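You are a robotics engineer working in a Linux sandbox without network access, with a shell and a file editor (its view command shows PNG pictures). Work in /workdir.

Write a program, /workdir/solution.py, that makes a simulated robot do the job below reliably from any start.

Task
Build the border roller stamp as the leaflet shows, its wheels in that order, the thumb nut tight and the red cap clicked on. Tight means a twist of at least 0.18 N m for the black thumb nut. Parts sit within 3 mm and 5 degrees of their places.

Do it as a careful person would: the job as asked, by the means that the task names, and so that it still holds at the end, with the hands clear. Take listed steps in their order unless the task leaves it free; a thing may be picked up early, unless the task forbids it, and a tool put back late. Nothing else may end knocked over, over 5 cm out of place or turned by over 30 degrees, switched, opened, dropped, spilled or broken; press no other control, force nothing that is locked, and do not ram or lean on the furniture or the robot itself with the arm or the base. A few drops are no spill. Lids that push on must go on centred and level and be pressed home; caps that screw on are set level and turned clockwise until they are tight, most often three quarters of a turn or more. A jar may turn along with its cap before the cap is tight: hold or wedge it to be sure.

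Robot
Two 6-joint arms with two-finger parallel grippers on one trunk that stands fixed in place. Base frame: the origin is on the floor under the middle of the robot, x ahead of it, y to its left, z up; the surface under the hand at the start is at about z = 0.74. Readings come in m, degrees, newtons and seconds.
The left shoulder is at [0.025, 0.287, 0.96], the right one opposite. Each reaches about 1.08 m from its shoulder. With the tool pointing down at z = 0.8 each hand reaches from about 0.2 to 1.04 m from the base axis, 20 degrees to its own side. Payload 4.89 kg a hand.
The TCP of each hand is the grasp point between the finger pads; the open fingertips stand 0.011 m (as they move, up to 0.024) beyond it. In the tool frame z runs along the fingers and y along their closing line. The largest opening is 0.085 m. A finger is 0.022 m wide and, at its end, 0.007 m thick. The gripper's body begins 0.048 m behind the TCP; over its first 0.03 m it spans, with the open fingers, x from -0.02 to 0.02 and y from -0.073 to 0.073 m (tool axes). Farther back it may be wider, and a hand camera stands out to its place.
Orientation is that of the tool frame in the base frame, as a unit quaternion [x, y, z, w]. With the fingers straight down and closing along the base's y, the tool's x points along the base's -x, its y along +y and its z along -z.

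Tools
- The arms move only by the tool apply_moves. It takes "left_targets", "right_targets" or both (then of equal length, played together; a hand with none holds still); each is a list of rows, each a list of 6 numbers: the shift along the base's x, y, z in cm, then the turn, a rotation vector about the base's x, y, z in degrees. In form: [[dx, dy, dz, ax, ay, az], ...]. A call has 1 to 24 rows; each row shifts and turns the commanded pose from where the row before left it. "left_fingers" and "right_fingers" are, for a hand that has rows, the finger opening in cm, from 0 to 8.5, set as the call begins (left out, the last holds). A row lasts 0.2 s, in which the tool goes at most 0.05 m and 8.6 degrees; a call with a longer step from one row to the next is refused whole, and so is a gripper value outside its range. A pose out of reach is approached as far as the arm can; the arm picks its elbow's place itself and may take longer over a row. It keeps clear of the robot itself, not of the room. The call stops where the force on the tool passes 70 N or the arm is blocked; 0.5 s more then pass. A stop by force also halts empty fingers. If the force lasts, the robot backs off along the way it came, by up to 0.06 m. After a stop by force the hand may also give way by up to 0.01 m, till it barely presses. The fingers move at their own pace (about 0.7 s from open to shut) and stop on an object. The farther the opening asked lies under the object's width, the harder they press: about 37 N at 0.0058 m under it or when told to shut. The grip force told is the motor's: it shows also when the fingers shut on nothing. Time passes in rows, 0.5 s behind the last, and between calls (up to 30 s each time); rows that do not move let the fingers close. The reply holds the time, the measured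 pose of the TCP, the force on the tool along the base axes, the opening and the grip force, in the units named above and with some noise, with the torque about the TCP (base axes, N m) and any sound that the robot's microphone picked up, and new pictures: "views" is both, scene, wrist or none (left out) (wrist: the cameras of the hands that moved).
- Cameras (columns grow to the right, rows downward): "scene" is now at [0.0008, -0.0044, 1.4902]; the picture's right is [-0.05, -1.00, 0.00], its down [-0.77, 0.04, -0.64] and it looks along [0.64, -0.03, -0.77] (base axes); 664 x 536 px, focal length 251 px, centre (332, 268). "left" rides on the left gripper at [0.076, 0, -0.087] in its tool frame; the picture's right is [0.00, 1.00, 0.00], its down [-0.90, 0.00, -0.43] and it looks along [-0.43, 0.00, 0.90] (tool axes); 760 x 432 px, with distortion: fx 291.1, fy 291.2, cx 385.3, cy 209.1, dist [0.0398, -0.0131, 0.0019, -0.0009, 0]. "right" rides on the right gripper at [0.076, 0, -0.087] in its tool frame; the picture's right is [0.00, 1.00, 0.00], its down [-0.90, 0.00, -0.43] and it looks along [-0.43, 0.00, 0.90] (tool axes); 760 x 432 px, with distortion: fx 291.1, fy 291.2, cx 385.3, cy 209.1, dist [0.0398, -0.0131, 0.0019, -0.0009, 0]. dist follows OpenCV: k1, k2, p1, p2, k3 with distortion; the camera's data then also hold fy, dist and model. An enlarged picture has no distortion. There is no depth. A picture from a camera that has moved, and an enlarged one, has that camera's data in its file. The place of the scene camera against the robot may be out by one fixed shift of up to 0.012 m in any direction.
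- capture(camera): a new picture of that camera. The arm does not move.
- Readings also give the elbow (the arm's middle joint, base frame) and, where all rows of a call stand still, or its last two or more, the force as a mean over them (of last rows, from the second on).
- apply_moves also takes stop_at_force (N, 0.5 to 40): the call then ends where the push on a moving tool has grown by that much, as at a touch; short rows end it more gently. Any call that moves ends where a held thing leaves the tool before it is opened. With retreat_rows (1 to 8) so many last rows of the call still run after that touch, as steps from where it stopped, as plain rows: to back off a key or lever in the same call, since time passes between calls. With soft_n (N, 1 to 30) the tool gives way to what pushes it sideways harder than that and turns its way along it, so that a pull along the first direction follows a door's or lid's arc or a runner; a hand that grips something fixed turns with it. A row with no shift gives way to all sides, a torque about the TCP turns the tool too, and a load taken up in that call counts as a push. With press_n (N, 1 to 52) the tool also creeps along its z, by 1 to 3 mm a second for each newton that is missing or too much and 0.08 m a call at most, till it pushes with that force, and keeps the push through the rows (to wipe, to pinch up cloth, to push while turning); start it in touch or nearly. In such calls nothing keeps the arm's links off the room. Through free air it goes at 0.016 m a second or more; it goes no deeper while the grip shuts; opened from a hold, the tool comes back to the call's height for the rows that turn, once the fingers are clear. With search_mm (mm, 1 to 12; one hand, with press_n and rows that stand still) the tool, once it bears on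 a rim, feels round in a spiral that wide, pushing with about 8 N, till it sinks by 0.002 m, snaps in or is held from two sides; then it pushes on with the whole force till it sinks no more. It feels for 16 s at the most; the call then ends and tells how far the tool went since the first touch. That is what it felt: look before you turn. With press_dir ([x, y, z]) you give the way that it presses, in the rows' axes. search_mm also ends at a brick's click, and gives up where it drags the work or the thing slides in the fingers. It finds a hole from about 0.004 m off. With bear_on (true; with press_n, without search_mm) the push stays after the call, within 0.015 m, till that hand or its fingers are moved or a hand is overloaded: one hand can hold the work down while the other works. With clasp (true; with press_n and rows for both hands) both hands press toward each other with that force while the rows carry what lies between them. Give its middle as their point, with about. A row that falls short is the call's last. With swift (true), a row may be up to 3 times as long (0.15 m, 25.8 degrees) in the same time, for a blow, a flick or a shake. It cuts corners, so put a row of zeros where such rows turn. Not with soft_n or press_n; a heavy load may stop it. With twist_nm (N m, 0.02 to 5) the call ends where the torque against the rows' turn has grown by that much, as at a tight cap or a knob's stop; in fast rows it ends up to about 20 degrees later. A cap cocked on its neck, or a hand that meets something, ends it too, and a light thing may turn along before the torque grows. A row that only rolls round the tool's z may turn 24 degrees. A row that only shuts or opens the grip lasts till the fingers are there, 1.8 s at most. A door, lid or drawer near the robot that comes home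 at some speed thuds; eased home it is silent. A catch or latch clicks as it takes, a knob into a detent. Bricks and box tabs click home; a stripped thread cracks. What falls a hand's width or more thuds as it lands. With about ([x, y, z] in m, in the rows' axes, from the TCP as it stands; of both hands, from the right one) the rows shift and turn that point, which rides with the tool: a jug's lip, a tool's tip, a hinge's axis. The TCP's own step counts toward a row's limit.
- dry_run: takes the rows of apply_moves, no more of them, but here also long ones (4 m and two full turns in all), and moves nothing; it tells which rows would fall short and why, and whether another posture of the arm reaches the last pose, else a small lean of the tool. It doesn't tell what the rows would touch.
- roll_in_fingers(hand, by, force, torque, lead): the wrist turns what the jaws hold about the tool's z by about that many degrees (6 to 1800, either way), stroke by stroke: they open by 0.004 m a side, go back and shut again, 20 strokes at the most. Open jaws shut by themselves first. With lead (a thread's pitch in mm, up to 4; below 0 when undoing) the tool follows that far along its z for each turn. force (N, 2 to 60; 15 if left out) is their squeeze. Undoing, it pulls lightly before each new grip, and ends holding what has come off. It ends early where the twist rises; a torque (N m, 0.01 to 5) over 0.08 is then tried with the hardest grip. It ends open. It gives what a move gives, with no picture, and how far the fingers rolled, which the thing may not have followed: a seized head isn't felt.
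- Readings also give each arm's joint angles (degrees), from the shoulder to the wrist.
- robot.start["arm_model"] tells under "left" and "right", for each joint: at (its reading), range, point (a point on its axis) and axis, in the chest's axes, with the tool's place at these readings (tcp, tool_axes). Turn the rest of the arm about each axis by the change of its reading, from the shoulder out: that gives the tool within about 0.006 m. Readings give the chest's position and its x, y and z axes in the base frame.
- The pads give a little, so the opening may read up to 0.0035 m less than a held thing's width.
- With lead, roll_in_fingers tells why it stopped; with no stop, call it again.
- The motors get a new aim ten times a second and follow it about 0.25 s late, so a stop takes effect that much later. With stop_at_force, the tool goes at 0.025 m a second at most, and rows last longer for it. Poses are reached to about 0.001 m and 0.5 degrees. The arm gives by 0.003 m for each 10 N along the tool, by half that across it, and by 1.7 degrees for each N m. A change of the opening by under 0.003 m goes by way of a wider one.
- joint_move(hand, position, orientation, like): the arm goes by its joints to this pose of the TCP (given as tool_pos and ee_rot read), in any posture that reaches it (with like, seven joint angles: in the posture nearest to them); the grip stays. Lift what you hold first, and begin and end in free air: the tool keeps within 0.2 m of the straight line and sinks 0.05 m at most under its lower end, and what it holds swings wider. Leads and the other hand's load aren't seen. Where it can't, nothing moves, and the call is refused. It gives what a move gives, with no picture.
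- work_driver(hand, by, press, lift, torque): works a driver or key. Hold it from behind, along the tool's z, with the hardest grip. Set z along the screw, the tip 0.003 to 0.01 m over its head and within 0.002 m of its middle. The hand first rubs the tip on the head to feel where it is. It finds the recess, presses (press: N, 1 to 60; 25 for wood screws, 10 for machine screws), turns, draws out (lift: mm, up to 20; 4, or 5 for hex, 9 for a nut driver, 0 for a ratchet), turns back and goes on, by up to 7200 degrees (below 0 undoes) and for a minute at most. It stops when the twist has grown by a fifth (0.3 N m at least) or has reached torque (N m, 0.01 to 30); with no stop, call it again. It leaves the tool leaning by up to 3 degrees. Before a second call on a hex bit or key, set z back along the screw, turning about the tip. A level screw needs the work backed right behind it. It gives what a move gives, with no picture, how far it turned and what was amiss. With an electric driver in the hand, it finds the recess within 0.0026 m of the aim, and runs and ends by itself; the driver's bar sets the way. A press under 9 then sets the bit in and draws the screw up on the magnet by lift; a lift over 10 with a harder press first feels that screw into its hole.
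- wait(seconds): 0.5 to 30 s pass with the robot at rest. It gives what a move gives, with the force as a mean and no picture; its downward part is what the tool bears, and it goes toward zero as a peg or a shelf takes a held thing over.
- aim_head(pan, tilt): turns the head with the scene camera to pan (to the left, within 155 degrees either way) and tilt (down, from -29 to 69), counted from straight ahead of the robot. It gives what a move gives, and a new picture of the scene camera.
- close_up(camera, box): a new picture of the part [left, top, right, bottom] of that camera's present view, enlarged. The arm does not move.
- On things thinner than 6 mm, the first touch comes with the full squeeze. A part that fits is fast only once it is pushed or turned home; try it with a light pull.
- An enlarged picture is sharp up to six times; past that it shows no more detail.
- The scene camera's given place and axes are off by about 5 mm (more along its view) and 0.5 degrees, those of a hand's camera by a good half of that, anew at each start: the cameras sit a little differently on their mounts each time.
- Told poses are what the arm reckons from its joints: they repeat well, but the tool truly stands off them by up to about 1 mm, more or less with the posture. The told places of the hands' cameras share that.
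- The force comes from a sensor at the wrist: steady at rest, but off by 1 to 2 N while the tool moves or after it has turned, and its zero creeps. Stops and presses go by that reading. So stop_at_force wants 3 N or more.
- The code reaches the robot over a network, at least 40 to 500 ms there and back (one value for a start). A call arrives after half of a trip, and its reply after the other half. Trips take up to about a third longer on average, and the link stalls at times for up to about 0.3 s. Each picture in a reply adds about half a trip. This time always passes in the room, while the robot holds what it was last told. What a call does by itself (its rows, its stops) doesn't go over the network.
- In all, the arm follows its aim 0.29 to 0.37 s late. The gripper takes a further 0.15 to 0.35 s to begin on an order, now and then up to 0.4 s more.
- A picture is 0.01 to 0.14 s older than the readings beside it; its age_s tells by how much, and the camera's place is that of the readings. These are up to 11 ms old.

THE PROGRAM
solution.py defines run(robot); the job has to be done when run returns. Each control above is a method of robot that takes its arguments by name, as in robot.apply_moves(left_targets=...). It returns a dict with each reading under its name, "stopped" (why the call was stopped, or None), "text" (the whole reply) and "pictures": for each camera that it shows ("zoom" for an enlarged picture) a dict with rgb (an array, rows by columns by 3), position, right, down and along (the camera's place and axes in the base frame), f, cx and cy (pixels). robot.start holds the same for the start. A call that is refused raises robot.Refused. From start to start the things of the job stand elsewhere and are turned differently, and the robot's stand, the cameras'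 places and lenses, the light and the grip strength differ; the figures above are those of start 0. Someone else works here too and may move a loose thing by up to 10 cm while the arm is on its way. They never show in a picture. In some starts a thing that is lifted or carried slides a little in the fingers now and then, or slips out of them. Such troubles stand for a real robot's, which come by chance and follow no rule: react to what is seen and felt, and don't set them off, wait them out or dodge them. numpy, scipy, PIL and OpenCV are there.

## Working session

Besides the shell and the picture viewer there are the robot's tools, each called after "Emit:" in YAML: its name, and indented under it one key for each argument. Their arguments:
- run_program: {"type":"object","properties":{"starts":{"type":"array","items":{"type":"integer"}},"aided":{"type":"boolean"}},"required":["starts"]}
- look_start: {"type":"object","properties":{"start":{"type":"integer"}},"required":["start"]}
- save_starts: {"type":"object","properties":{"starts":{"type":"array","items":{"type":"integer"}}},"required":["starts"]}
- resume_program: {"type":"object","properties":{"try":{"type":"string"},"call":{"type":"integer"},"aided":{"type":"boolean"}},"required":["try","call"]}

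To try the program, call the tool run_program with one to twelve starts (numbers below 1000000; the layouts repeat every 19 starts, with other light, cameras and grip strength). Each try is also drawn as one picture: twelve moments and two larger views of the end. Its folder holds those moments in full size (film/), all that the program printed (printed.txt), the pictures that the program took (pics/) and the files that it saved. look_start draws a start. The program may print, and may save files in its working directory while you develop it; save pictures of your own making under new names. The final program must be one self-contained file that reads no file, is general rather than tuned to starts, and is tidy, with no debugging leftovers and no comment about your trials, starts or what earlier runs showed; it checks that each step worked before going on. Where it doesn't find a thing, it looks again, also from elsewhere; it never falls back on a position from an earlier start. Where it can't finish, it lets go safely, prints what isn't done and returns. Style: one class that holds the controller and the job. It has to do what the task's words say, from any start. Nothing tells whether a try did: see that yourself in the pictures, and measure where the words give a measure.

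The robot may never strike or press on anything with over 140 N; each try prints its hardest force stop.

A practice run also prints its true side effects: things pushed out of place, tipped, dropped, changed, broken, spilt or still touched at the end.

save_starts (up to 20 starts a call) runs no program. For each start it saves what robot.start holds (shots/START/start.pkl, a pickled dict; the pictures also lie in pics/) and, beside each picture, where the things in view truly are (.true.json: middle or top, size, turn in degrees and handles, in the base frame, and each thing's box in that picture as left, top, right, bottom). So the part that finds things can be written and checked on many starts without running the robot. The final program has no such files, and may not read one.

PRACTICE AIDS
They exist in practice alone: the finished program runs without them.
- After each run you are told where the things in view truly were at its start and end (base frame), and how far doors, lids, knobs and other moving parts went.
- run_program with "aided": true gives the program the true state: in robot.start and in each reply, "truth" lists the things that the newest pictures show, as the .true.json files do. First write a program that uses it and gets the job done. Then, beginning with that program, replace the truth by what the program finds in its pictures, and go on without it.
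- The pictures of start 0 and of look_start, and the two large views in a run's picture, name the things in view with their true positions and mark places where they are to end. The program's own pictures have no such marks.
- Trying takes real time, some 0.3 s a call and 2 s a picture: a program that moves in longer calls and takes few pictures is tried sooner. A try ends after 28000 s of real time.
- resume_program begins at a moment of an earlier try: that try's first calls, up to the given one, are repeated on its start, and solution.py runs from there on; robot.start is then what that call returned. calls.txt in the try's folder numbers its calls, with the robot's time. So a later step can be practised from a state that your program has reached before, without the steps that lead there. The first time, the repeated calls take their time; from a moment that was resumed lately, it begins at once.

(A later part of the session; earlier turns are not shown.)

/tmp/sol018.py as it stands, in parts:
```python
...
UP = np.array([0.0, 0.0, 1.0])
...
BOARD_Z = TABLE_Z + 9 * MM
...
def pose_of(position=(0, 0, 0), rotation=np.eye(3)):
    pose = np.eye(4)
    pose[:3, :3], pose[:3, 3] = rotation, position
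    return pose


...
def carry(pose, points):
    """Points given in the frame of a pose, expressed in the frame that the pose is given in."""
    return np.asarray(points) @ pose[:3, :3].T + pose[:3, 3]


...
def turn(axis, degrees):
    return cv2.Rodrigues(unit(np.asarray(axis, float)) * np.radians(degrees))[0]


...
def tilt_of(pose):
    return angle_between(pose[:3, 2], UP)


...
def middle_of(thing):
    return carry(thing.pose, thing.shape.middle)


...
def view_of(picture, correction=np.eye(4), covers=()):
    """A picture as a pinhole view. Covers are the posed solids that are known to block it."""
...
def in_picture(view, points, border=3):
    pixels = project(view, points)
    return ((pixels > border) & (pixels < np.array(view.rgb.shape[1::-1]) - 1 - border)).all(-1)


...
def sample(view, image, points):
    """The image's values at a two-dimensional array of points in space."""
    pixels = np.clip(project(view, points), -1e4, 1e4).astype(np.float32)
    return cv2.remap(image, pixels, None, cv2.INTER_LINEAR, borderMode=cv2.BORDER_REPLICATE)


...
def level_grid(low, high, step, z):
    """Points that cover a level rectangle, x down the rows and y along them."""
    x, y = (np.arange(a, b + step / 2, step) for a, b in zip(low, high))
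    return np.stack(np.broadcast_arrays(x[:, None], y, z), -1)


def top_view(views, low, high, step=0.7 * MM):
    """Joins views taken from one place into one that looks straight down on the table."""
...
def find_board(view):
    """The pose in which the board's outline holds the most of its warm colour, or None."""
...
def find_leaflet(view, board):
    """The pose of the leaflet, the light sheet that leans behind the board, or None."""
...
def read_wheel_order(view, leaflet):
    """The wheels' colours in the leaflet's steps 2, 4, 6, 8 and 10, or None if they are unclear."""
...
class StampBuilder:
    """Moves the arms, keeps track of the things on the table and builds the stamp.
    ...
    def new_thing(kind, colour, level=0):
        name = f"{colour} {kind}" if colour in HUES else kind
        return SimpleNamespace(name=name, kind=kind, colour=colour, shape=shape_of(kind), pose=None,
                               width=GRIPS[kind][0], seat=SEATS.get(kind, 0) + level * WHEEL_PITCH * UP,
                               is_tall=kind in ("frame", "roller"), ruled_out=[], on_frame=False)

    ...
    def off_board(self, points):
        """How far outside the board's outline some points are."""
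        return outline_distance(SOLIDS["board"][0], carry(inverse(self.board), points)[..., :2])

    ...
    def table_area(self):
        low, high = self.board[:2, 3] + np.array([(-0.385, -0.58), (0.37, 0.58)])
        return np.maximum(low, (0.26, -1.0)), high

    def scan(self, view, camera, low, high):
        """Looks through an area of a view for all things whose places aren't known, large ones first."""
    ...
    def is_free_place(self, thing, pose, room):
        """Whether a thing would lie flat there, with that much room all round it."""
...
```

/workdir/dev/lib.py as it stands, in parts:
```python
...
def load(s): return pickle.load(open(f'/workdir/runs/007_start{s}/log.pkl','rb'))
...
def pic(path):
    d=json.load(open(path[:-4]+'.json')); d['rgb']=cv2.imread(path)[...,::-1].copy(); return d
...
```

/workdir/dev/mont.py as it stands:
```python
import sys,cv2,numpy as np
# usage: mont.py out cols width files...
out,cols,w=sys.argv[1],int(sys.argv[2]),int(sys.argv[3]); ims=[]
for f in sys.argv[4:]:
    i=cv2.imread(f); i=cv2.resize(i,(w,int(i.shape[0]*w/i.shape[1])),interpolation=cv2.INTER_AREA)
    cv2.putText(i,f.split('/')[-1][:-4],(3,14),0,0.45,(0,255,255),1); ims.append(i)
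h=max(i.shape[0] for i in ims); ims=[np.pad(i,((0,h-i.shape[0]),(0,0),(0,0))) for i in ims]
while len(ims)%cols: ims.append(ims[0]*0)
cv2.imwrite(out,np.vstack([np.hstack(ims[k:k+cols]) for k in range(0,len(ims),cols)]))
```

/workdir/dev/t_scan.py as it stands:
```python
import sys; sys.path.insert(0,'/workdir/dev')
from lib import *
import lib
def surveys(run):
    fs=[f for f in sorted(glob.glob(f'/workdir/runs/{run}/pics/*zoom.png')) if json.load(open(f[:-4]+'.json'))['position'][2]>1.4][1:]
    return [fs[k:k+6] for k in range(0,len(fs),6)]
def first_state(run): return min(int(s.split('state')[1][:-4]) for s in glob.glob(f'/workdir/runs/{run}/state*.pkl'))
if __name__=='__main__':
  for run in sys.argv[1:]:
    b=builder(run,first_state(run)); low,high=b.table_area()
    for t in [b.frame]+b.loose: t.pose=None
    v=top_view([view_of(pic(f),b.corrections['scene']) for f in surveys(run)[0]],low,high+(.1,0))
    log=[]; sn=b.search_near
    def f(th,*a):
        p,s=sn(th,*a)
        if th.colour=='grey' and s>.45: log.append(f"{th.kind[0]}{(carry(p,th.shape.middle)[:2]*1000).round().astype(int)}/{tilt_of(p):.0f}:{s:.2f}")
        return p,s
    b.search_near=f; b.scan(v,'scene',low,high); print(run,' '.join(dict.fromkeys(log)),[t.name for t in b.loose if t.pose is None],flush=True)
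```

```bash
cd /workdir && cat runs/018_start813798/printed.txt; cat /tmp/t3.py; cat dev/lib.py; cat dev/t_cast.py; cat mk.sh; ls runs/018_start813798/ runs/018_start813798/pics | head -150
```

```text
Trying again: the frame is not where it was seen.
Trying again: the frame is not where it was seen.
Trying again: the frame is not where it was seen.
Trying again: the frame is not where it was seen.
Trying again: the frame finds no good place.
Trying again: the frame is not where it was seen.
Trying again: the frame is not where it was seen.
Trying again: the frame is not where it was seen.
Trying again: the frame is not where it was seen.
Stopped, as the frame is not where it was seen. Not fitted: green wheel, spacer, pink wheel, spacer, yellow wheel, spacer, purple wheel, spacer, orange wheel, roller, bridge, nut, red cap.
exec(open('dev/lib.py').read())
out=[]
for d in sorted(glob.glob('runs/01[4-8]_start*')):
    f=sorted(glob.glob(d+'/pics/*_scene.png'))
    board=find_board(view_of(pic(f[1]))); row=[]
    g=carry(board,level_grid((-.37,-.58),(.16,.58),.01,0).reshape(-1,3)); g=g[outline_distance(SOLIDS['board'][0],carry(inverse(board),g)[:,:2])>.02]
    for p in (f[1],d+'/pics/000_left.png',d+'/pics/000_right.png'):
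        v=view_of(pic(p)); pts=g[in_picture(v,g)]; c=sample(v,v.rgb,pts[None])[0].astype(float); br=c.sum(1); c=c[br>=np.median(br)]; m=np.median(c,0)
        row.append('%4d v%3.0f r%.2f b%.2f clip%.2f'%(len(pts),m[1],m[0]/m[1],m[2]/m[1],(c.max(1)>252).mean()))
    print(d[5:].ljust(16),' | '.join(row))
import pickle,glob,sys,time
for _f in sorted(glob.glob('/workdir/src/[a-y]*.py')): exec(compile(open(_f).read(),_f,'exec'))
np.set_printoptions(precision=2,suppress=True,linewidth=200)
def kind(n):
    for k,v in (('wheel','wheel'),('spacer','spacer'),('ink roller','roller'),('bridge','bridge'),('nut','nut'),('cap','cap'),('frame','frame'),('board','board'),('leaflet','leaflet')):
        if k in n: return v
def true_pose(t):
    k=kind(t['name']); c=np.array(t['centre']); R=turn(UP,t['yaw']+(90 if k=='board' else 0))
    if k=='frame': return pose_of(np.r_[c[:2],t['foot_top_z'][0]]-R[:,0]*0.0815,R)
    if k=='board': return pose_of(np.r_[c[:2],0.74],R)
    return pose_of(c-R@shape_of(k).middle,R)
def draw(view,shape,pose,im=None,col=(0,255,0)):
    im=view.rgb[...,::-1].copy() if im is None else im
    p,t,w=visible_edges(shape,pose,view)
    for u in project(view,carry(pose,p)): cv2.circle(im,(int(round(u[0])),int(round(u[1]))),1,col,-1)
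    return im
def montage(ims,cols,w,out='/workdir/pics/m.png'):
    ims=[cv2.resize(i,(w,int(i.shape[0]*w/i.shape[1])),interpolation=cv2.INTER_AREA) for i in ims]
    h=max(i.shape[0] for i in ims); ims=[np.pad(i,((0,h-i.shape[0]),(0,0),(0,0))) for i in ims]
    while len(ims)%cols: ims.append(ims[0]*0)
    cv2.imwrite(out,np.vstack([np.hstack(ims[k:k+cols]) for k in range(0,len(ims),cols)]))
def load(s): return pickle.load(open(f'/workdir/runs/007_start{s}/log.pkl','rb'))
def colour(n):
    if 'frame' in n: return 'wood'
    c=n.split()[0]; return c if c in HUES or c=='black' else 'grey'
def thing_of(n): return SimpleNamespace(kind=kind(n),shape=shape_of(kind(n)),colour=colour(n),name=n)
import json
def truth0(s):
    T={}
    for c in ('scene','left','right'):
        for t in json.load(open(f'/workdir/shots/{s}/pics/000_{c}.true.json'))['things']: T[t['name'],tuple(t['centre'])]=t
    return list(T.values())
def pic(path):
    d=json.load(open(path[:-4]+'.json')); d['rgb']=cv2.imread(path)[...,::-1].copy(); return d
def builder(run,call):
    class R: Refused=KeyError
    s=int(run.split('start')[1])%19; R.start=pickle.load(open(f'/workdir/shots/{s if s<8 else 0}/start.pkl','rb'))
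    b=StampBuilder(R); vars(b).update(pickle.load(open(f'/workdir/runs/{run}/state{call}.pkl','rb'))); return b
def put(b,h,p): b.readings[h+'_tool_pos']=p[:3,3]; b.readings[h+'_ee_rot']=Rotation.from_matrix(p[:3,:3]).as_quat()
import sys; sys.path.insert(0,'/workdir/dev')
from t_scan import *
def P(f,g):
    d=pic(f); d['rgb']=np.uint8(np.clip(d['rgb']*np.array(g),0,255)); return d
for run in sys.argv[1:]:
  ref=None; out=[]
  for g in ((1,1,1),(1.12,1,.88),(.88,1,1.12),(.95,1.07,.95),(1.05,.93,1.05),(.6,.6,.6),(1.35,1.35,1.35)):
    b=builder(run,first_state(run)); low,high=b.table_area()
    wide=view_of(P(sorted(glob.glob(f'/workdir/runs/{run}/pics/*scene.png'))[-1],g)); z=view_of(P(sorted(glob.glob(f'/workdir/runs/{run}/pics/*zoom.png'))[0],g))
    b0=find_board(top_view([wide],(0.3,-.6),(1.1,.6))); lf=None if b0 is None else find_leaflet(z,b0); o=None if lf is None else read_wheel_order(z,lf)
    b.forget(); b.scan(top_view([view_of(P(f,g),b.corrections['scene']) for f in surveys(run)[0]],low,high+(.1,0)),'scene',low,high)
    got=[(t.name,middle_of(t)) for t in b.lying()]; ref=ref or got
    out.append(('B' if b0 is None else '')+('' if o==tuple(WHEEL_COLOURS) else 'L')+','.join(n for n,p in ref if not any(n==m and np.linalg.norm(p-q)<.01 for m,q in got)) or '-')
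  print(run,len(ref),out,flush=True)
#!/bin/sh
# mk.sh [dev [extra files]]
cd /workdir; cat src/[a-y]*.py > solution.py
if [ "$1" = dev ]; then shift; cat dev/z_dev.py "$@" >> solution.py; fi
python3 -c "import ast;ast.parse(open('solution.py').read())" && wc -l solution.py
runs/018_start813798/:
calls.txt
film
film.png
pics
printed.txt
solution.py

runs/018_start813798/pics:
000_left.json
000_left.png
000_right.json
000_right.png
000_scene.json
000_scene.png
004_scene.json
004_scene.png
005_zoom.json
005_zoom.png
006_zoom.json
006_zoom.png
007_zoom.json
007_zoom.png
008_zoom.json
008_zoom.png
009_zoom.json
009_zoom.png
010_zoom.json
010_zoom.png
011_zoom.json
011_zoom.png
014_zoom.json
014_zoom.png
016_zoom.json
016_zoom.png
019_zoom.json
019_zoom.png
021_zoom.json
021_zoom.png
024_zoom.json
024_zoom.png
026_zoom.json
026_zoom.png
029_zoom.json
029_zoom.png
033_zoom.json
033_zoom.png
035_zoom.json
035_zoom.png
038_zoom.json
038_zoom.png
040_zoom.json
040_zoom.png
043_zoom.json
043_zoom.png
045_zoom.json
045_zoom.png
048_zoom.json
048_zoom.png
050_zoom.json
050_zoom.png
053_zoom.json
053_zoom.png
055_zoom.json
055_zoom.png
058_zoom.json
058_zoom.png
060_zoom.json
060_zoom.png
063_zoom.json
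063_zoom.png
065_zoom.json
065_zoom.png
068_right.json
068_right.png
070_zoom.json
070_zoom.png
071_zoom.json
071_zoom.png
072_zoom.json
072_zoom.png
073_zoom.json
073_zoom.png
074_zoom.json
074_zoom.png
075_zoom.json
075_zoom.png
076_zoom.json
076_zoom.png
077_zoom.json
077_zoom.png
078_zoom.json
078_zoom.png
079_zoom.json
079_zoom.png
080_zoom.json
080_zoom.png
081_zoom.json
081_zoom.png
084_zoom.json
084_zoom.png
086_zoom.json
086_zoom.png
087_zoom.json
087_zoom.png
088_zoom.json
088_zoom.png
089_zoom.json
089_zoom.png
090_zoom.json
090_zoom.png
091_zoom.json
091_zoom.png
094_zoom.json
094_zoom.png
096_zoom.json
096_zoom.png
097_zoom.json
097_zoom.png
098_zoom.json
098_zoom.png
099_zoom.json
099_zoom.png
100_zoom.json
100_zoom.png
101_zoom.json
101_zoom.png
104_zoom.json
104_zoom.png
105_left.json
105_left.png
108_zoom.json
108_zoom.png
111_zoom.json
111_zoom.png
112_zoom.json
112_zoom.png
113_zoom.json
113_zoom.png
114_zoom.json
114_zoom.png
115_zoom.json
115_zoom.png
116_zoom.json
116_zoom.png
119_zoom.json
119_zoom.png
121_zoom.json
121_zoom.png
122_zoom.json
```

```bash
cd /workdir && cat dev/z_dev.py; cut -c1-160 runs/018_start813798/calls.txt | sed -n 70,185p
```

```text
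# ======================================================================== DEV APPENDIX
import time as _time, traceback as _tb, pickle as _pk
np.set_printoptions(precision=2, suppress=True, linewidth=200)
_D = SimpleNamespace(out=None, depth=0, me=None, truth={}, n=0, calls=0, fits=[])
def _log(*a):
    t = _D.me.readings.get('time_s', 0) if _D.me else 0
    print(f"{t:6.1f} #{_D.calls:<3d}", ' ' * _D.depth, *a, file=_D.out); _D.out.flush()
_NAMES = dict(frame='stamp frame', spacer='spacer', roller='ink roller', bridge='bridge', nut='nut', cap='cap')
def _true(th, near):
    key = _NAMES.get(th.kind) or th.colour + ' stamp'
    c = [t for t in _D.truth if key in t['name']]
    return min(c, key=lambda t: np.linalg.norm(near - t['centre'])) if c else None
def _err(th, pose):
    if pose is None: return 'None'
    m = carry(pose, shape_of(th.kind).middle); t = _true(th, m)
    s = f"at {(m * 1000).round()} tilt {tilt_of(pose):.1f}"
    if th.kind == 'frame': s += f" yaw {np.degrees(np.arctan2(pose[1, 0], pose[0, 0])):.1f}"
    return s + (f" ERR {((m - t['centre']) / MM).round(1)} tt {t['tilt']}" if t else '')
def _save(tag, view, items):
    im = view.rgb[..., ::-1].copy()
    for shape, pose in items:
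        if pose is not None:
            for u in project(view, carry(pose, visible_edges(shape, pose, view)[0])): cv2.circle(im, (int(round(u[0])), int(round(u[1]))), 1, (0, 255, 0), -1)
    cv2.imwrite(f"v{_D.calls:03d}_{tag.replace(' ', '_')}.jpg", im)
def _wrap(name, after=None, quiet=False):
    f = getattr(StampBuilder, name)
    def g(self, *a, **k):
        if not quiet: _log(name, *[getattr(x, 'name', x) for x in a if isinstance(x, (str, int, float)) or hasattr(x, 'name')])
        _D.depth += not quiet; outer, _D.fits = _D.fits, []
        try: r = f(self, *a, **k)
        except Exception as e:
            if not getattr(e, 'seen', 0):
                e.seen = 1; _log('!!', name, repr(e)[:300], self.gap(self.hand), self.readings[self.hand + '_grip_force'], 'fits', np.array([x[2] for x in _D.fits[-8:]]))
                if _D.fits: _save('FAIL_' + name, _D.fits[-1][3][0], [_D.fits[-1][:2]])
                if not isinstance(e, RuntimeError): _log(_tb.format_exc())
                _state(self)
            raise
        finally: _D.depth -= not quiet
        try: after and after(self, r, *a, **k)
        except Exception as e: _log('LOGBUG', name, repr(e))
        _D.fits = (outer + _D.fits)[-60:]
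        return r
    setattr(StampBuilder, name, g)
_fit = fit
def fit(shape, pose, views, *a, **k):
    p, q = _fit(shape, pose, views, *a, **k); _D.fits.append((shape, p, q, views)); del _D.fits[:-120]; return p, q
_cc = camera_correction
def camera_correction(a, b):
    c, m = _cc(a, b); _log('cal', len(a), c[:3, 3] / MM, rotation_between(np.eye(4), c), 'miss %.2f' % (m / MM)); return c, m
def _a_scan(s, r, view, cam, *a):
    for th in [s.frame] + s.loose: _log(' ', th.name, _err(th, th.pose))
    _save('scan', view, [(t.shape, t.pose) for t in s.lying()])
def _a_locate(s, view, th):
    _log(' =', _err(th, th.pose), 'sup %.2f' % max([x[2] for x in _D.fits if x[0] is th.shape] or [0])); _save('loc_' + th.name, view, [(th.shape, th.pose)])
def _a_refresh(s, r, th, views, *a):
    if len(views) > 1 or not r or len(_D.fits) > 1: _log(' refresh', th.name, r, len(_D.fits), 'sup %.2f' % max(x[2] for x in _D.fits), _err(th, th.pose))
def _a_grip(s, r):
    g = inverse(s.grip); _log(' grip', carry(g, s.held.shape.middle) / MM, 'axis', np.degrees(g[:2, 2]), 'sup %.2f/%.2f' % (_D.fits[0][2], max(x[2] for x in _D.fits)), _err(s.held, s.tool(s.hand) @ g))
    _save('grip_' + s.held.name, _D.fits[0][3][0], [(s.held.shape, g)])
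def _a_frame(s, view, *a):
    _log(' frame', 'sup %.2f' % _D.fits[-1][2], len(_D.fits), 'rawtilt %.2f' % tilt_of(_D.fits[-1][1]), _err(s.frame, s.frame.pose)); _save('frame', view, [_D.fits[-1][:2]])
def _a_plan(s, r, hand, th):
    if r is None: _log(' plan', hand, None); return
    g = inverse(r[0]) @ th.pose; w, x, z, d = GRIPS[th.kind]; c = carry(g, (x, 0, z))
    o = np.r_[180 - tilt_of(r[0]), 180 - tilt_of(g), c[0] / MM, (c[2] + d - fingertip(w)) / MM, 14 - (r[2] - w) / MM].round()
    if np.abs(o).max() > 0: _log(' plan', hand, 'lean,pitch,aside,shy,narrow', o)
def _a_height(s, r, part, *a):
    f = [x for x in _D.fits if x[0] is part.shape]; t = _true(part, carry(s.frame.pose, part.seat))
    _log(' height', None if r is None else round(r / MM, 1), np.array([x[2] for x in f[:4]]), 'TRUE %.1f tilt %d' % ((t['centre'][2] - s.frame.pose[2, 3] - part.seat[2] - part.shape.middle[2]) / MM, t['tilt']) if t else '')
    if f: _save('seat_' + part.name, f[0][3][0], [f[0][:2]])
def _state(s, *a, **k): _pk.dump({**{k: v for k, v in vars(s).items() if k not in ('robot', 'lenses')}, 'readings': {k: v for k, v in s.readings.items() if k != 'pictures'}}, open(f'state{_D.calls}.pkl', 'wb')) if _DEV_STATE else 0
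for _n in 'make_room survey seek read_leaflet calibrate set_down tighten press_down recover slide_on withdraw'.split(): _wrap(_n)
_wrap('install', _state); _wrap('prepare_frame', _state)
_wrap('align_head', lambda s, r: _log(' board', s.board[:3, 3] * 1000, s.corrections['scene'][:3, 3] / MM, [t['centre'] for t in _D.truth if 'board' in t['name']]))
_wrap('pick', lambda s, r, th: _log(' held', s.hand, s.gap(s.hand), s.readings[s.hand + '_grip_force'], carry(inverse(s.grip), th.shape.middle) / MM))
_wrap('scan', _a_scan); _wrap('locate', _a_locate, True); _wrap('refresh', _a_refresh, True); _wrap('measure_grip', _a_grip, True)
_wrap('measure_frame', _a_frame, True); _wrap('plan_grasp', _a_plan, True); _wrap('height_over_seat', _a_height, True)
_wrap('plan_fit', lambda s, r, p: _log(' fit lift %.0f yaw %.0f' % ((r[2, 3] - p.seat[2]) / MM, np.degrees(np.arctan2(r[1, 0], r[0, 0])))), True)
_wrap('lower', lambda s, r, h, *a, **k: _log(' lower short %.1f' % (r / MM), s.readings[h + '_ft_force']) if abs(r) > MM else 0, True)
def _nut(s):
    T = {k: t for t in _D.truth for k in ('nut', 'frame') if k in t['name']}; h = s.hand; o = OTHER[h]; r = s.readings
    return (f"rel {(T['nut']['yaw'] - T['frame']['yaw']) % 360:.0f} fy {T['frame']['yaw']:.0f} {T['nut']['centre']}" if len(T) == 2 else '') + f" tcp {r[h + '_tool_pos']} lean {180 - tilt_of(s.tool(h)):.1f} F {r[h + '_ft_force']} T {r[h + '_ft_torque']} g {r[h + '_grip_force']} HF {r[o + '_ft_force']}"
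_wrap('command', lambda s, r, h, rows, *a, **k: _log(' turn %.0f' % np.sum(rows, 0)[5], k, _nut(s)) if s.loose and s.loose[0].kind == 'nut' and s.loose[0].on_frame and not np.any(np.array(rows)[:, :2]) and np.sum(rows, 0)[5] < 0 else 0, True)
class _Proxy:
    def __init__(s, r): s.r = r; s.start = r.start; s.Refused = r.Refused
    def __getattr__(s, n):
        def call(**k):
            if _time.time() - _D.t0 > _LIMIT * 60: raise KeyboardInterrupt
            _D.calls += 1; r = getattr(s.r, n)(**k)
            if r.get('truth'): _D.truth = r['truth'] + [t for t in _D.truth if all(t['name'] != u['name'] or 'spacer' in u['name'] and np.linalg.norm(np.subtract(t['centre'], u['centre'])) > .006 for u in r['truth'])]
            if r.get('stopped') or r.get('heard') or 'search_mm' in k: _log('   >', 'SEARCH' * ('search_mm' in k), (r.get('stopped') or '').replace('the force on the tool changed by as much as was asked', 'force').split('; the comm')[0][:110], r.get('heard') or '')
            return r
        return call
_DEV_STATE = True; _LIMIT = 100
def run(robot):
    _D.out = open('dev.txt', 'w'); _D.truth = robot.start.get('truth') or []; t0 = _time.process_time(); _D.t0 = _time.time()
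    _D.me = StampBuilder(_Proxy(robot))
    try: _D.me.run()
    except KeyboardInterrupt: print('DEV TIME LIMIT')
    except Exception: _log(_tb.format_exc()); print(_tb.format_exc()[-150:])
    _log('cpu', round(_time.process_time() - t0), 'real', round(_time.time() - _D.t0))
70 154.9 s close_up
71 160.3 s apply_moves
72 160.4 s close_up
73 160.5 s close_up
74 160.7 s close_up
75 160.8 s close_up
76 160.9 s close_up
77 161.1 s close_up
78 194.0 s apply_moves
79 194.1 s close_up
80 199.7 s apply_moves
81 199.8 s close_up
82 199.9 s close_up
83 200.1 s close_up
84 200.2 s close_up
85 200.4 s close_up
86 200.5 s close_up
87 235.2 s apply_moves
88 235.3 s close_up
89 238.7 s capture
90 242.9 s apply_moves
91 247.6 s apply_moves
92 247.7 s close_up
93 254.6 s apply_moves
94 254.7 s close_up
95 254.9 s close_up
96 255.0 s close_up
97 255.4 s close_up
98 255.5 s close_up
99 255.7 s close_up
100 286.4 s apply_moves
101 286.5 s close_up
102 295.0 s apply_moves
103 295.1 s close_up
104 295.2 s close_up
105 295.4 s close_up
106 295.5 s close_up
107 295.6 s close_up
108 295.8 s close_up
109 329.7 s apply_moves
110 329.8 s capture
111 362.3 s apply_moves
112 362.4 s capture
113 397.9 s apply_moves
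114 398.0 s close_up
115 401.0 s capture
116 407.6 s apply_moves
117 409.6 s apply_moves
118 409.7 s close_up
119 412.8 s capture
120 418.6 s apply_moves
121 422.5 s apply_moves
122 422.6 s close_up
123 425.2 s apply_moves
124 426.9 s apply_moves
125 433.1 s apply_moves
126 438.5 s apply_moves
127 439.4 s apply_moves
128 442.3 s apply_moves
129 443.8 s apply_moves
130 450.0 s apply_moves
131 450.1 s close_up
132 453.4 s capture
133 459.3 s apply_moves
134 459.3 s close_up
135 462.5 s capture
136 468.4 s apply_moves
137 472.2 s apply_moves
138 472.3 s close_up
139 475.2 s apply_moves
140 476.6 s apply_moves
141 479.2 s apply_moves
142 482.3 s apply_moves
143 483.8 s apply_moves
144 489.9 s apply_moves
145 490.0 s close_up
146 492.9 s capture
147 498.6 s apply_moves
148 498.9 s close_up
149 501.7 s capture
150 507.6 s apply_moves
151 511.4 s apply_moves
152 511.5 s close_up
153 514.3 s apply_moves
154 515.9 s apply_moves
155 518.4 s apply_moves
156 521.5 s apply_moves
157 523.0 s apply_moves
158 525.0 s apply_moves
159 529.5 s apply_moves
160 533.6 s apply_moves
161 533.7 s close_up
162 539.8 s apply_moves
163 539.9 s close_up
164 540.0 s close_up
165 540.1 s close_up
166 540.3 s close_up
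167 540.4 s close_up
168 540.6 s close_up
169 573.6 s apply_moves
170 573.7 s close_up
171 579.1 s apply_moves
172 579.2 s close_up
173 579.3 s close_up
174 579.5 s close_up
175 579.6 s close_up
176 579.7 s close_up
177 579.9 s close_up
178 613.6 s apply_moves
179 613.7 s close_up
180 619.1 s apply_moves
181 619.2 s close_up
182 619.3 s close_up
183 619.5 s close_up
184 619.6 s close_up
185 619.8 s close_up
```

```bash
cd /workdir && ls runs/018_start813798/pics/*.png | sed 's/.*\///' | tr '\n' ' '; cat > /tmp/t4.py <<'E'
exec(open('dev/lib.py').read())
d='runs/018_start813798/pics/'
class R: Refused=KeyError; start=pickle.load(open('shots/0/start.pkl','rb'))
b=StampBuilder(R)
wide=view_of(pic(d+'004_scene.png')); b.board=find_board(wide); z=view_of(pic(d+'005_zoom.png')); b.leaflet=find_leaflet(z,b.board); order=read_wheel_order(z,b.leaflet)
for level, colour in enumerate(order):
    b.loose += [b.new_thing("wheel", colour, level), b.new_thing("spacer", "grey", level)]
b.loose[-1:] = itertools.starmap(b.new_thing, (("roller", "black"), ("bridge", "grey"), ("nut", "black"), ("cap", "red")))
low,high=b.table_area()
v=top_view([view_of(pic(d+'%03d_zoom.png'%k)) for k in range(76,82)],low,high+(.1,0))
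b.scan(v,'scene',low,high)
for t in [b.frame]+b.loose: print(t.name, None if t.pose is None else (middle_of(t)*1000, round(tilt_of(t.pose),1)))
pickle.dump({k:v for k,v in vars(b).items() if k not in('robot','lenses','troubles')},open('/tmp/b813798.pkl','wb'))
E
python3 /tmp/t4.py
```

```text
000_left.png 000_right.png 000_scene.png 004_scene.png 005_zoom.png 006_zoom.png 007_zoom.png 008_zoom.png 009_zoom.png 010_zoom.png 011_zoom.png 014_zoom.png 016_zoom.png 019_zoom.png 021_zoom.png 024_zoom.png 026_zoom.png 029_zoom.png 033_zoom.png 035_zoom.png 038_zoom.png 040_zoom.png 043_zoom.png 045_zoom.png 048_zoom.png 050_zoom.png 053_zoom.png 055_zoom.png 058_zoom.png 060_zoom.png 063_zoom.png 065_zoom.png 068_right.png 070_zoom.png 071_zoom.png 072_zoom.png 073_zoom.png 074_zoom.png 075_zoom.png 076_zoom.png 077_zoom.png 078_zoom.png 079_zoom.png 080_zoom.png 081_zoom.png 084_zoom.png 086_zoom.png 087_zoom.png 088_zoom.png 089_zoom.png 090_zoom.png 091_zoom.png 094_zoom.png 096_zoom.png 097_zoom.png 098_zoom.png 099_zoom.png 100_zoom.png 101_zoom.png 104_zoom.png 105_left.png 108_zoom.png 111_zoom.png 112_zoom.png 113_zoom.png 114_zoom.png 115_zoom.png 116_zoom.png 119_zoom.png 121_zoom.png 122_zoom.png 123_zoom.png 124_zoom.png 125_zoom.png 126_zoom.png 129_left.png 132_left.png 135_zoom.png 136_left.png 139_zoom.png 140_left.png 144_zoom.png 154_zoom.png 155_left.png 157_zoom.png 158_left.png 161_zoom.png 169_zoom.png 170_left.png 172_zoom.png 173_left.png 177_zoom.png 187_zoom.png 189_zoom.png 190_zoom.png 191_zoom.png 192_zoom.png 193_zoom.png 194_zoom.png 197_zoom.png 199_zoom.png 200_zoom.png 201_zoom.png 202_zoom.png 203_zoom.png 204_zoom.png 207_zoom.png 209_zoom.png 210_zoom.png 211_zoom.png 212_zoom.png 213_zoom.png 214_zoom.png 217_zoom.png 219_zoom.png 220_zoom.png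 221_zoom.png 222_zoom.png 223_zoom.png 224_zoom.png 227_zoom.png frame (array([570.99,  -3.65, 802.1 ]), np.float64(0.0))
green wheel (array([757.75, 200.68, 754.  ]), np.float64(0.0))
spacer (array([ 600.05, -383.62,  753.  ]), np.float64(0.0))
pink wheel (array([506.3 ,  78.25, 752.97]), np.float64(20.4))
spacer (array([ 635.19, -166.01,  753.  ]), np.float64(0.0))
yellow wheel (array([775.27,  15.76, 754.  ]), np.float64(0.0))
spacer (array([ 693.  , -154.84,  753.  ]), np.float64(0.0))
purple wheel (array([513.65, 210.84, 754.  ]), np.float64(0.0))
spacer (array([ 646.63, -310.11,  753.  ]), np.float64(0.0))
orange wheel (array([597.4 , 201.77, 754.  ]), np.float64(0.0))
roller (array([663.49,  67.03, 790.  ]), np.float64(0.0))
bridge (array([ 740.33, -297.78,  751.5 ]), np.float64(0.0))
nut (array([799.03,  93.91, 756.  ]), np.float64(0.0))
red cap (array([ 593.12, -328.83,  755.99]), np.float64(90.5))
```

```bash
cd /workdir && d=runs/018_start813798/pics; python3 dev/mont.py pics/m.png 2 760 $d/105_left.png $d/136_left.png $d/140_left.png $d/155_left.png $d/158_left.png $d/170_left.png; python3 - <<'E'
import json,glob
for f in glob.glob('/workdir/shots/9/pics/000_scene.true.json'):
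    for t in json.load(open(f))['things']: print(t['name'],t['centre'],t.get('tilt'),t.get('yaw'))
E
```

```text
(no output)
```

View /workdir/pics/m.png

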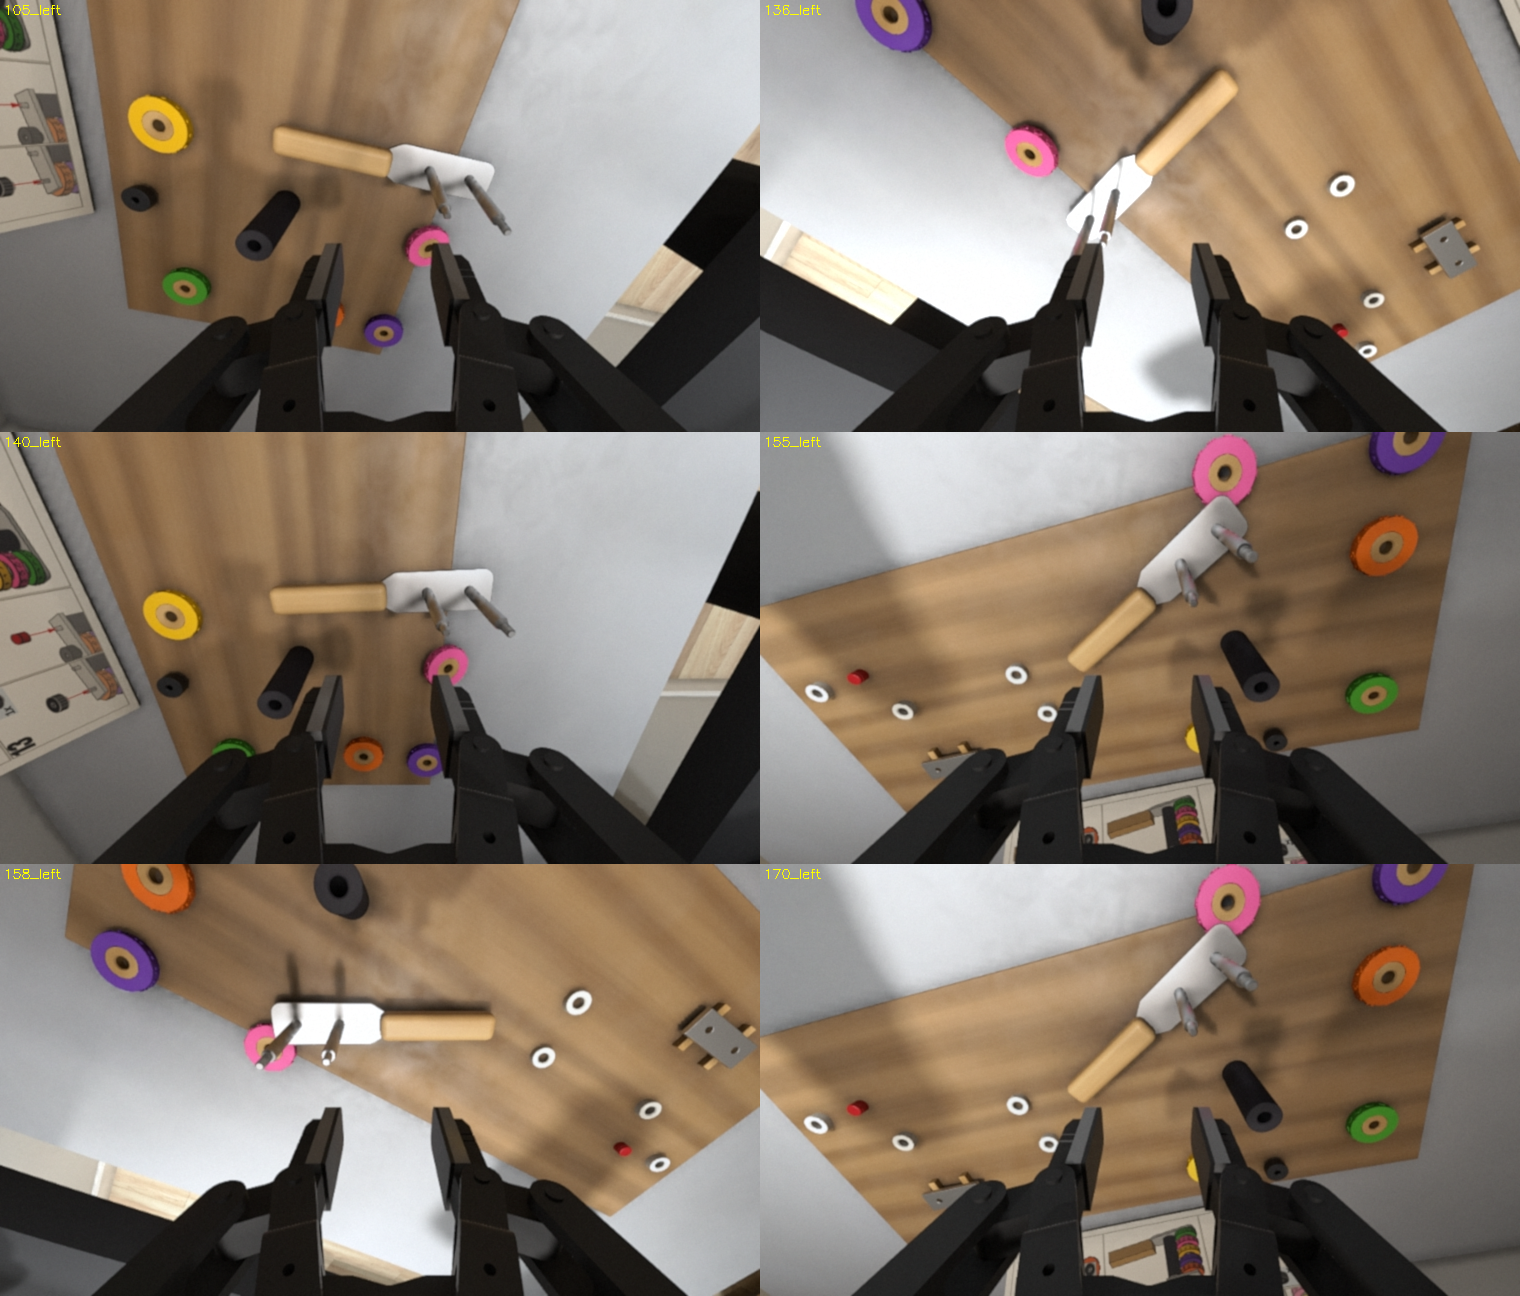

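```bash
cd /workdir && cat > /tmp/t5.py <<'E'
exec(open('dev/lib.py').read())
d='runs/018_start813798/pics/'
class R: Refused=KeyError; start=pickle.load(open('shots/0/start.pkl','rb'))
b=StampBuilder(R); vars(b).update(pickle.load(open('/tmp/b813798.pkl','rb')))
pink=b.loose[2]; m=middle_of(pink)
for dx in (0.03,0.04,0.05,0.07):
    pose=pose_of((m[0]+dx,m[1]-0.025,BOARD_Z),turn(UP,-60))
    t=time.time(); r=b.is_free_place(b.frame,pose,0.03); t=time.time()-t
    print(dx,r,'%.1f ms'%(t*1000),'true gap mm',cdist(carry(pose,b.frame.shape.points)[:,:2],carry(pink.pose,pink.shape.points)[:,:2]).min()*1000)
g=carry(b.board,level_grid((-.37,-.58),(.16,.58),.01,0).reshape(-1,3)); g=g[b.off_board(g)>.02]
for p in ('000_right','068_right','000_left','105_left','155_left'):
    v=view_of(pic(d+p+'.png')); pts=g[in_picture(v,g)]; c=sample(v,v.rgb,pts[None])[0].astype(float); br=c.sum(1); c=c[br>=np.median(br)]; m=np.median(c,0); print(p,len(pts),m,m/m[1])
E
python3 /tmp/t5.py; python3 /tmp/t3.py
```

```text
0.03 False 3.2 ms true gap mm 1.2847885542286361
0.04 True 5.9 ms true gap mm 0.497863894711736
0.05 True 5.8 ms true gap mm 6.6736395741420536
0.07 False 9.3 ms true gap mm 24.534751039448473
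000_right 877 [158. 203. 228.] [0.78 1.   1.12]
068_right 1506 [168. 215. 242.] [0.78 1.   1.13]
000_left 691 [191. 187. 185.] [1.02 1.   0.99]
105_left 1958 [170. 170. 171.] [1.   1.   1.01]
155_left 897 [176. 175. 177.] [1.01 1.   1.01]
014_start1       3817 v212 r1.00 b1.00 clip0.01 | 2231 v189 r1.03 b0.93 clip0.00 |  983 v164 r0.97 b0.99 clip0.00
014_start21      3806 v197 r1.02 b0.99 clip0.00 | 1151 v167 r0.99 b1.00 clip0.06 | 1376 v162 r1.04 b0.98 clip0.00
014_start23      3806 v210 r1.00 b0.99 clip0.01 | 1413 v159 r1.00 b0.97 clip0.00 |  670 v221 r1.01 b0.96 clip0.01
014_start25      3820 v218 r1.05 b0.97 clip0.00 | 2202 v201 r1.06 b0.96 clip0.00 | 1922 v195 r1.06 b0.94 clip0.00
014_start26      3904 v174 r1.02 b0.96 clip0.00 |  644 v117 r1.03 b0.93 clip0.00 |  644 v153 r1.01 b0.95 clip0.00
014_start8       3806 v203 r1.08 b0.94 clip0.00 | 2006 v213 r1.04 b0.97 clip0.02 |  915 v186 r1.01 b0.96 clip0.02
015_start10      3811 v213 r1.01 b0.96 clip0.00 | 1551 v199 r1.01 b0.94 clip0.00 | 1912 v194 r1.04 b0.96 clip0.00
015_start11      3808 v214 r0.93 b1.07 clip0.14 |  462 v143 r1.02 b0.94 clip0.00 | 1081 v209 r1.00 b1.02 clip0.21
015_start12      3836 v182 r1.04 b0.97 clip0.00 | 1899 v164 r1.07 b0.95 clip0.00 | 1931 v174 r1.01 b0.95 clip0.00
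015_start13      3837 v202 r1.01 b0.98 clip0.00 | 1630 v168 r0.99 b1.00 clip0.00 |  519 v180 r1.01 b0.99 clip0.00
015_start14      3806 v174 r1.03 b0.97 clip0.00 | 1143 v105 r1.03 b0.94 clip0.00 |  617 v148 r1.05 b0.95 clip0.00
015_start15      3806 v202 r0.98 b1.01 clip0.00 | 1566 v163 r0.99 b0.97 clip0.00 | 1609 v168 r0.97 b0.99 clip0.00
015_start16      3806 v221 r0.99 b1.00 clip0.12 |  920 v154 r1.07 b0.93 clip0.09 |  680 v171 r1.09 b0.92 clip0.00
015_start17      3806 v193 r1.05 b0.99 clip0.00 |  644 v142 r1.06 b0.93 clip0.01 |  573 v174 r1.05 b0.98 clip0.00
015_start18      3806 v211 r1.08 b0.96 clip0.17 |  644 v113 r1.08 b0.92 clip0.00 | 1374 v202 r0.96 b1.00 clip0.00
015_start9       3834 v203 r1.00 b1.01 clip0.02 | 1725 v201 r1.02 b0.98 clip0.01 | 1789 v162 r0.99 b1.02 clip0.00
016_start10      3808 v212 r1.02 b0.96 clip0.00 | 1548 v198 r1.01 b0.94 clip0.00 | 1909 v194 r1.03 b0.96 clip0.00
016_start12      3806 v182 r1.04 b0.97 clip0.00 | 1887 v164 r1.07 b0.95 clip0.00 | 1903 v174 r1.01 b0.95 clip0.00
016_start15      3827 v202 r0.98 b1.01 clip0.00 | 1584 v166 r0.99 b0.97 clip0.00 | 1627 v168 r0.98 b0.99 clip0.00
016_start16      3806 v221 r0.99 b1.00 clip0.13 |  920 v154 r1.07 b0.93 clip0.09 |  680 v171 r1.09 b0.92 clip0.00
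016_start17      3809 v193 r1.05 b0.99 clip0.00 |  644 v142 r1.06 b0.92 clip0.01 |  573 v174 r1.04 b0.98 clip0.00
016_start26      3806 v174 r1.02 b0.97 clip0.00 |  644 v117 r1.03 b0.94 clip0.00 |  617 v153 r1.02 b0.96 clip0.00
016_start40      3806 v232 r1.00 b0.95 clip0.06 | 1212 v151 r1.07 b0.89 clip0.00 | 1370 v187 r1.02 b0.94 clip0.00
016_start43      3861 v197 r1.02 b0.97 clip0.00 | 2596 v173 r1.03 b0.98 clip0.00 | 1621 v176 r1.03 b0.96 clip0.00
017_start17      3806 v193 r1.05 b0.99 clip0.00 |  644 v142 r1.06 b0.93 clip0.01 |  573 v174 r1.05 b0.98 clip0.00
017_start60      3806 v219 r1.01 b1.02 clip0.06 |  690 v130 r1.01 b0.92 clip0.00 |  617 v213 r0.98 b1.04 clip0.09
017_start61      3806 v200 r0.97 b1.03 clip0.00 |  980 v128 r1.04 b1.00 clip0.00 |  963 v196 r0.97 b1.03 clip0.00
017_start63      3807 v210 r1.01 b1.00 clip0.00 | 1999 v189 r0.99 b1.00 clip0.00 | 1500 v200 r0.97 b1.02 clip0.00
017_start65      3854 v221 r0.98 b1.02 clip0.12 | 1258 v150 r1.01 b1.01 clip0.01 | 1114 v191 r0.96 b1.05 clip0.01
017_start68      3806 v216 r1.03 b0.97 clip0.00 | 1501 v176 r1.00 b0.99 clip0.10 |  887 v173 r1.01 b0.98 clip0.00
018_start312013  3837 v206 r0.96 b1.00 clip0.00 |  610 v136 r1.03 b0.96 clip0.00 |  508 v182 r1.01 b0.96 clip0.00
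018_start319961  3902 v168 r1.01 b0.93 clip0.00 | 1466 v186 r1.01 b0.95 clip0.00 | 1421 v179 r1.01 b0.96 clip0.00
018_start38012   3809 v200 r0.97 b1.00 clip0.00 | 1073 v162 r1.02 b0.97 clip0.26 |  877 v181 r0.98 b1.00 clip0.00
018_start448328  3837 v224 r1.02 b0.96 clip0.13 | 1669 v222 r1.00 b0.97 clip0.00 |  990 v212 r1.04 b0.96 clip0.00
018_start581698  3806 v199 r1.02 b1.03 clip0.00 | 1032 v120 r0.97 b0.99 clip0.00 |  728 v208 r1.04 b1.02 clip0.11
018_start661894  3814 v247 r1.01 b0.95 clip0.42 |  809 v138 r1.00 b0.92 clip0.00 | 2050 v218 r1.01 b0.95 clip0.04
018_start777518  3806 v231 r0.99 b0.95 clip0.11 | 1607 v201 r1.06 b0.93 clip0.37 |  979 v193 r1.04 b0.92 clip0.06
018_start810007  3806 v208 r0.99 b1.00 clip0.00 | 1433 v157 r1.04 b0.95 clip0.00 |  658 v161 r1.01 b0.98 clip0.00
018_start813798  3806 v210 r1.02 b0.98 clip0.00 |  691 v187 r1.02 b0.99 clip0.00 |  877 v203 r0.78 b1.12 clip0.13
018_start861636  3806 v193 r0.96 b1.03 clip0.00 | 2720 v175 r0.93 b1.09 clip0.03 | 2990 v198 r0.98 b1.07 clip0.01
018_start923198  3806 v174 r0.95 b1.02 clip0.00 |  690 v146 r1.01 b0.99 clip0.00 |  883 v182 r0.93 b1.05 clip0.00
018_start925549  3806 v230 r1.04 b0.98 clip0.18 | 2321 v223 r1.07 b0.96 clip0.11 | 1723 v179 r1.03 b1.00 clip0.00
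```

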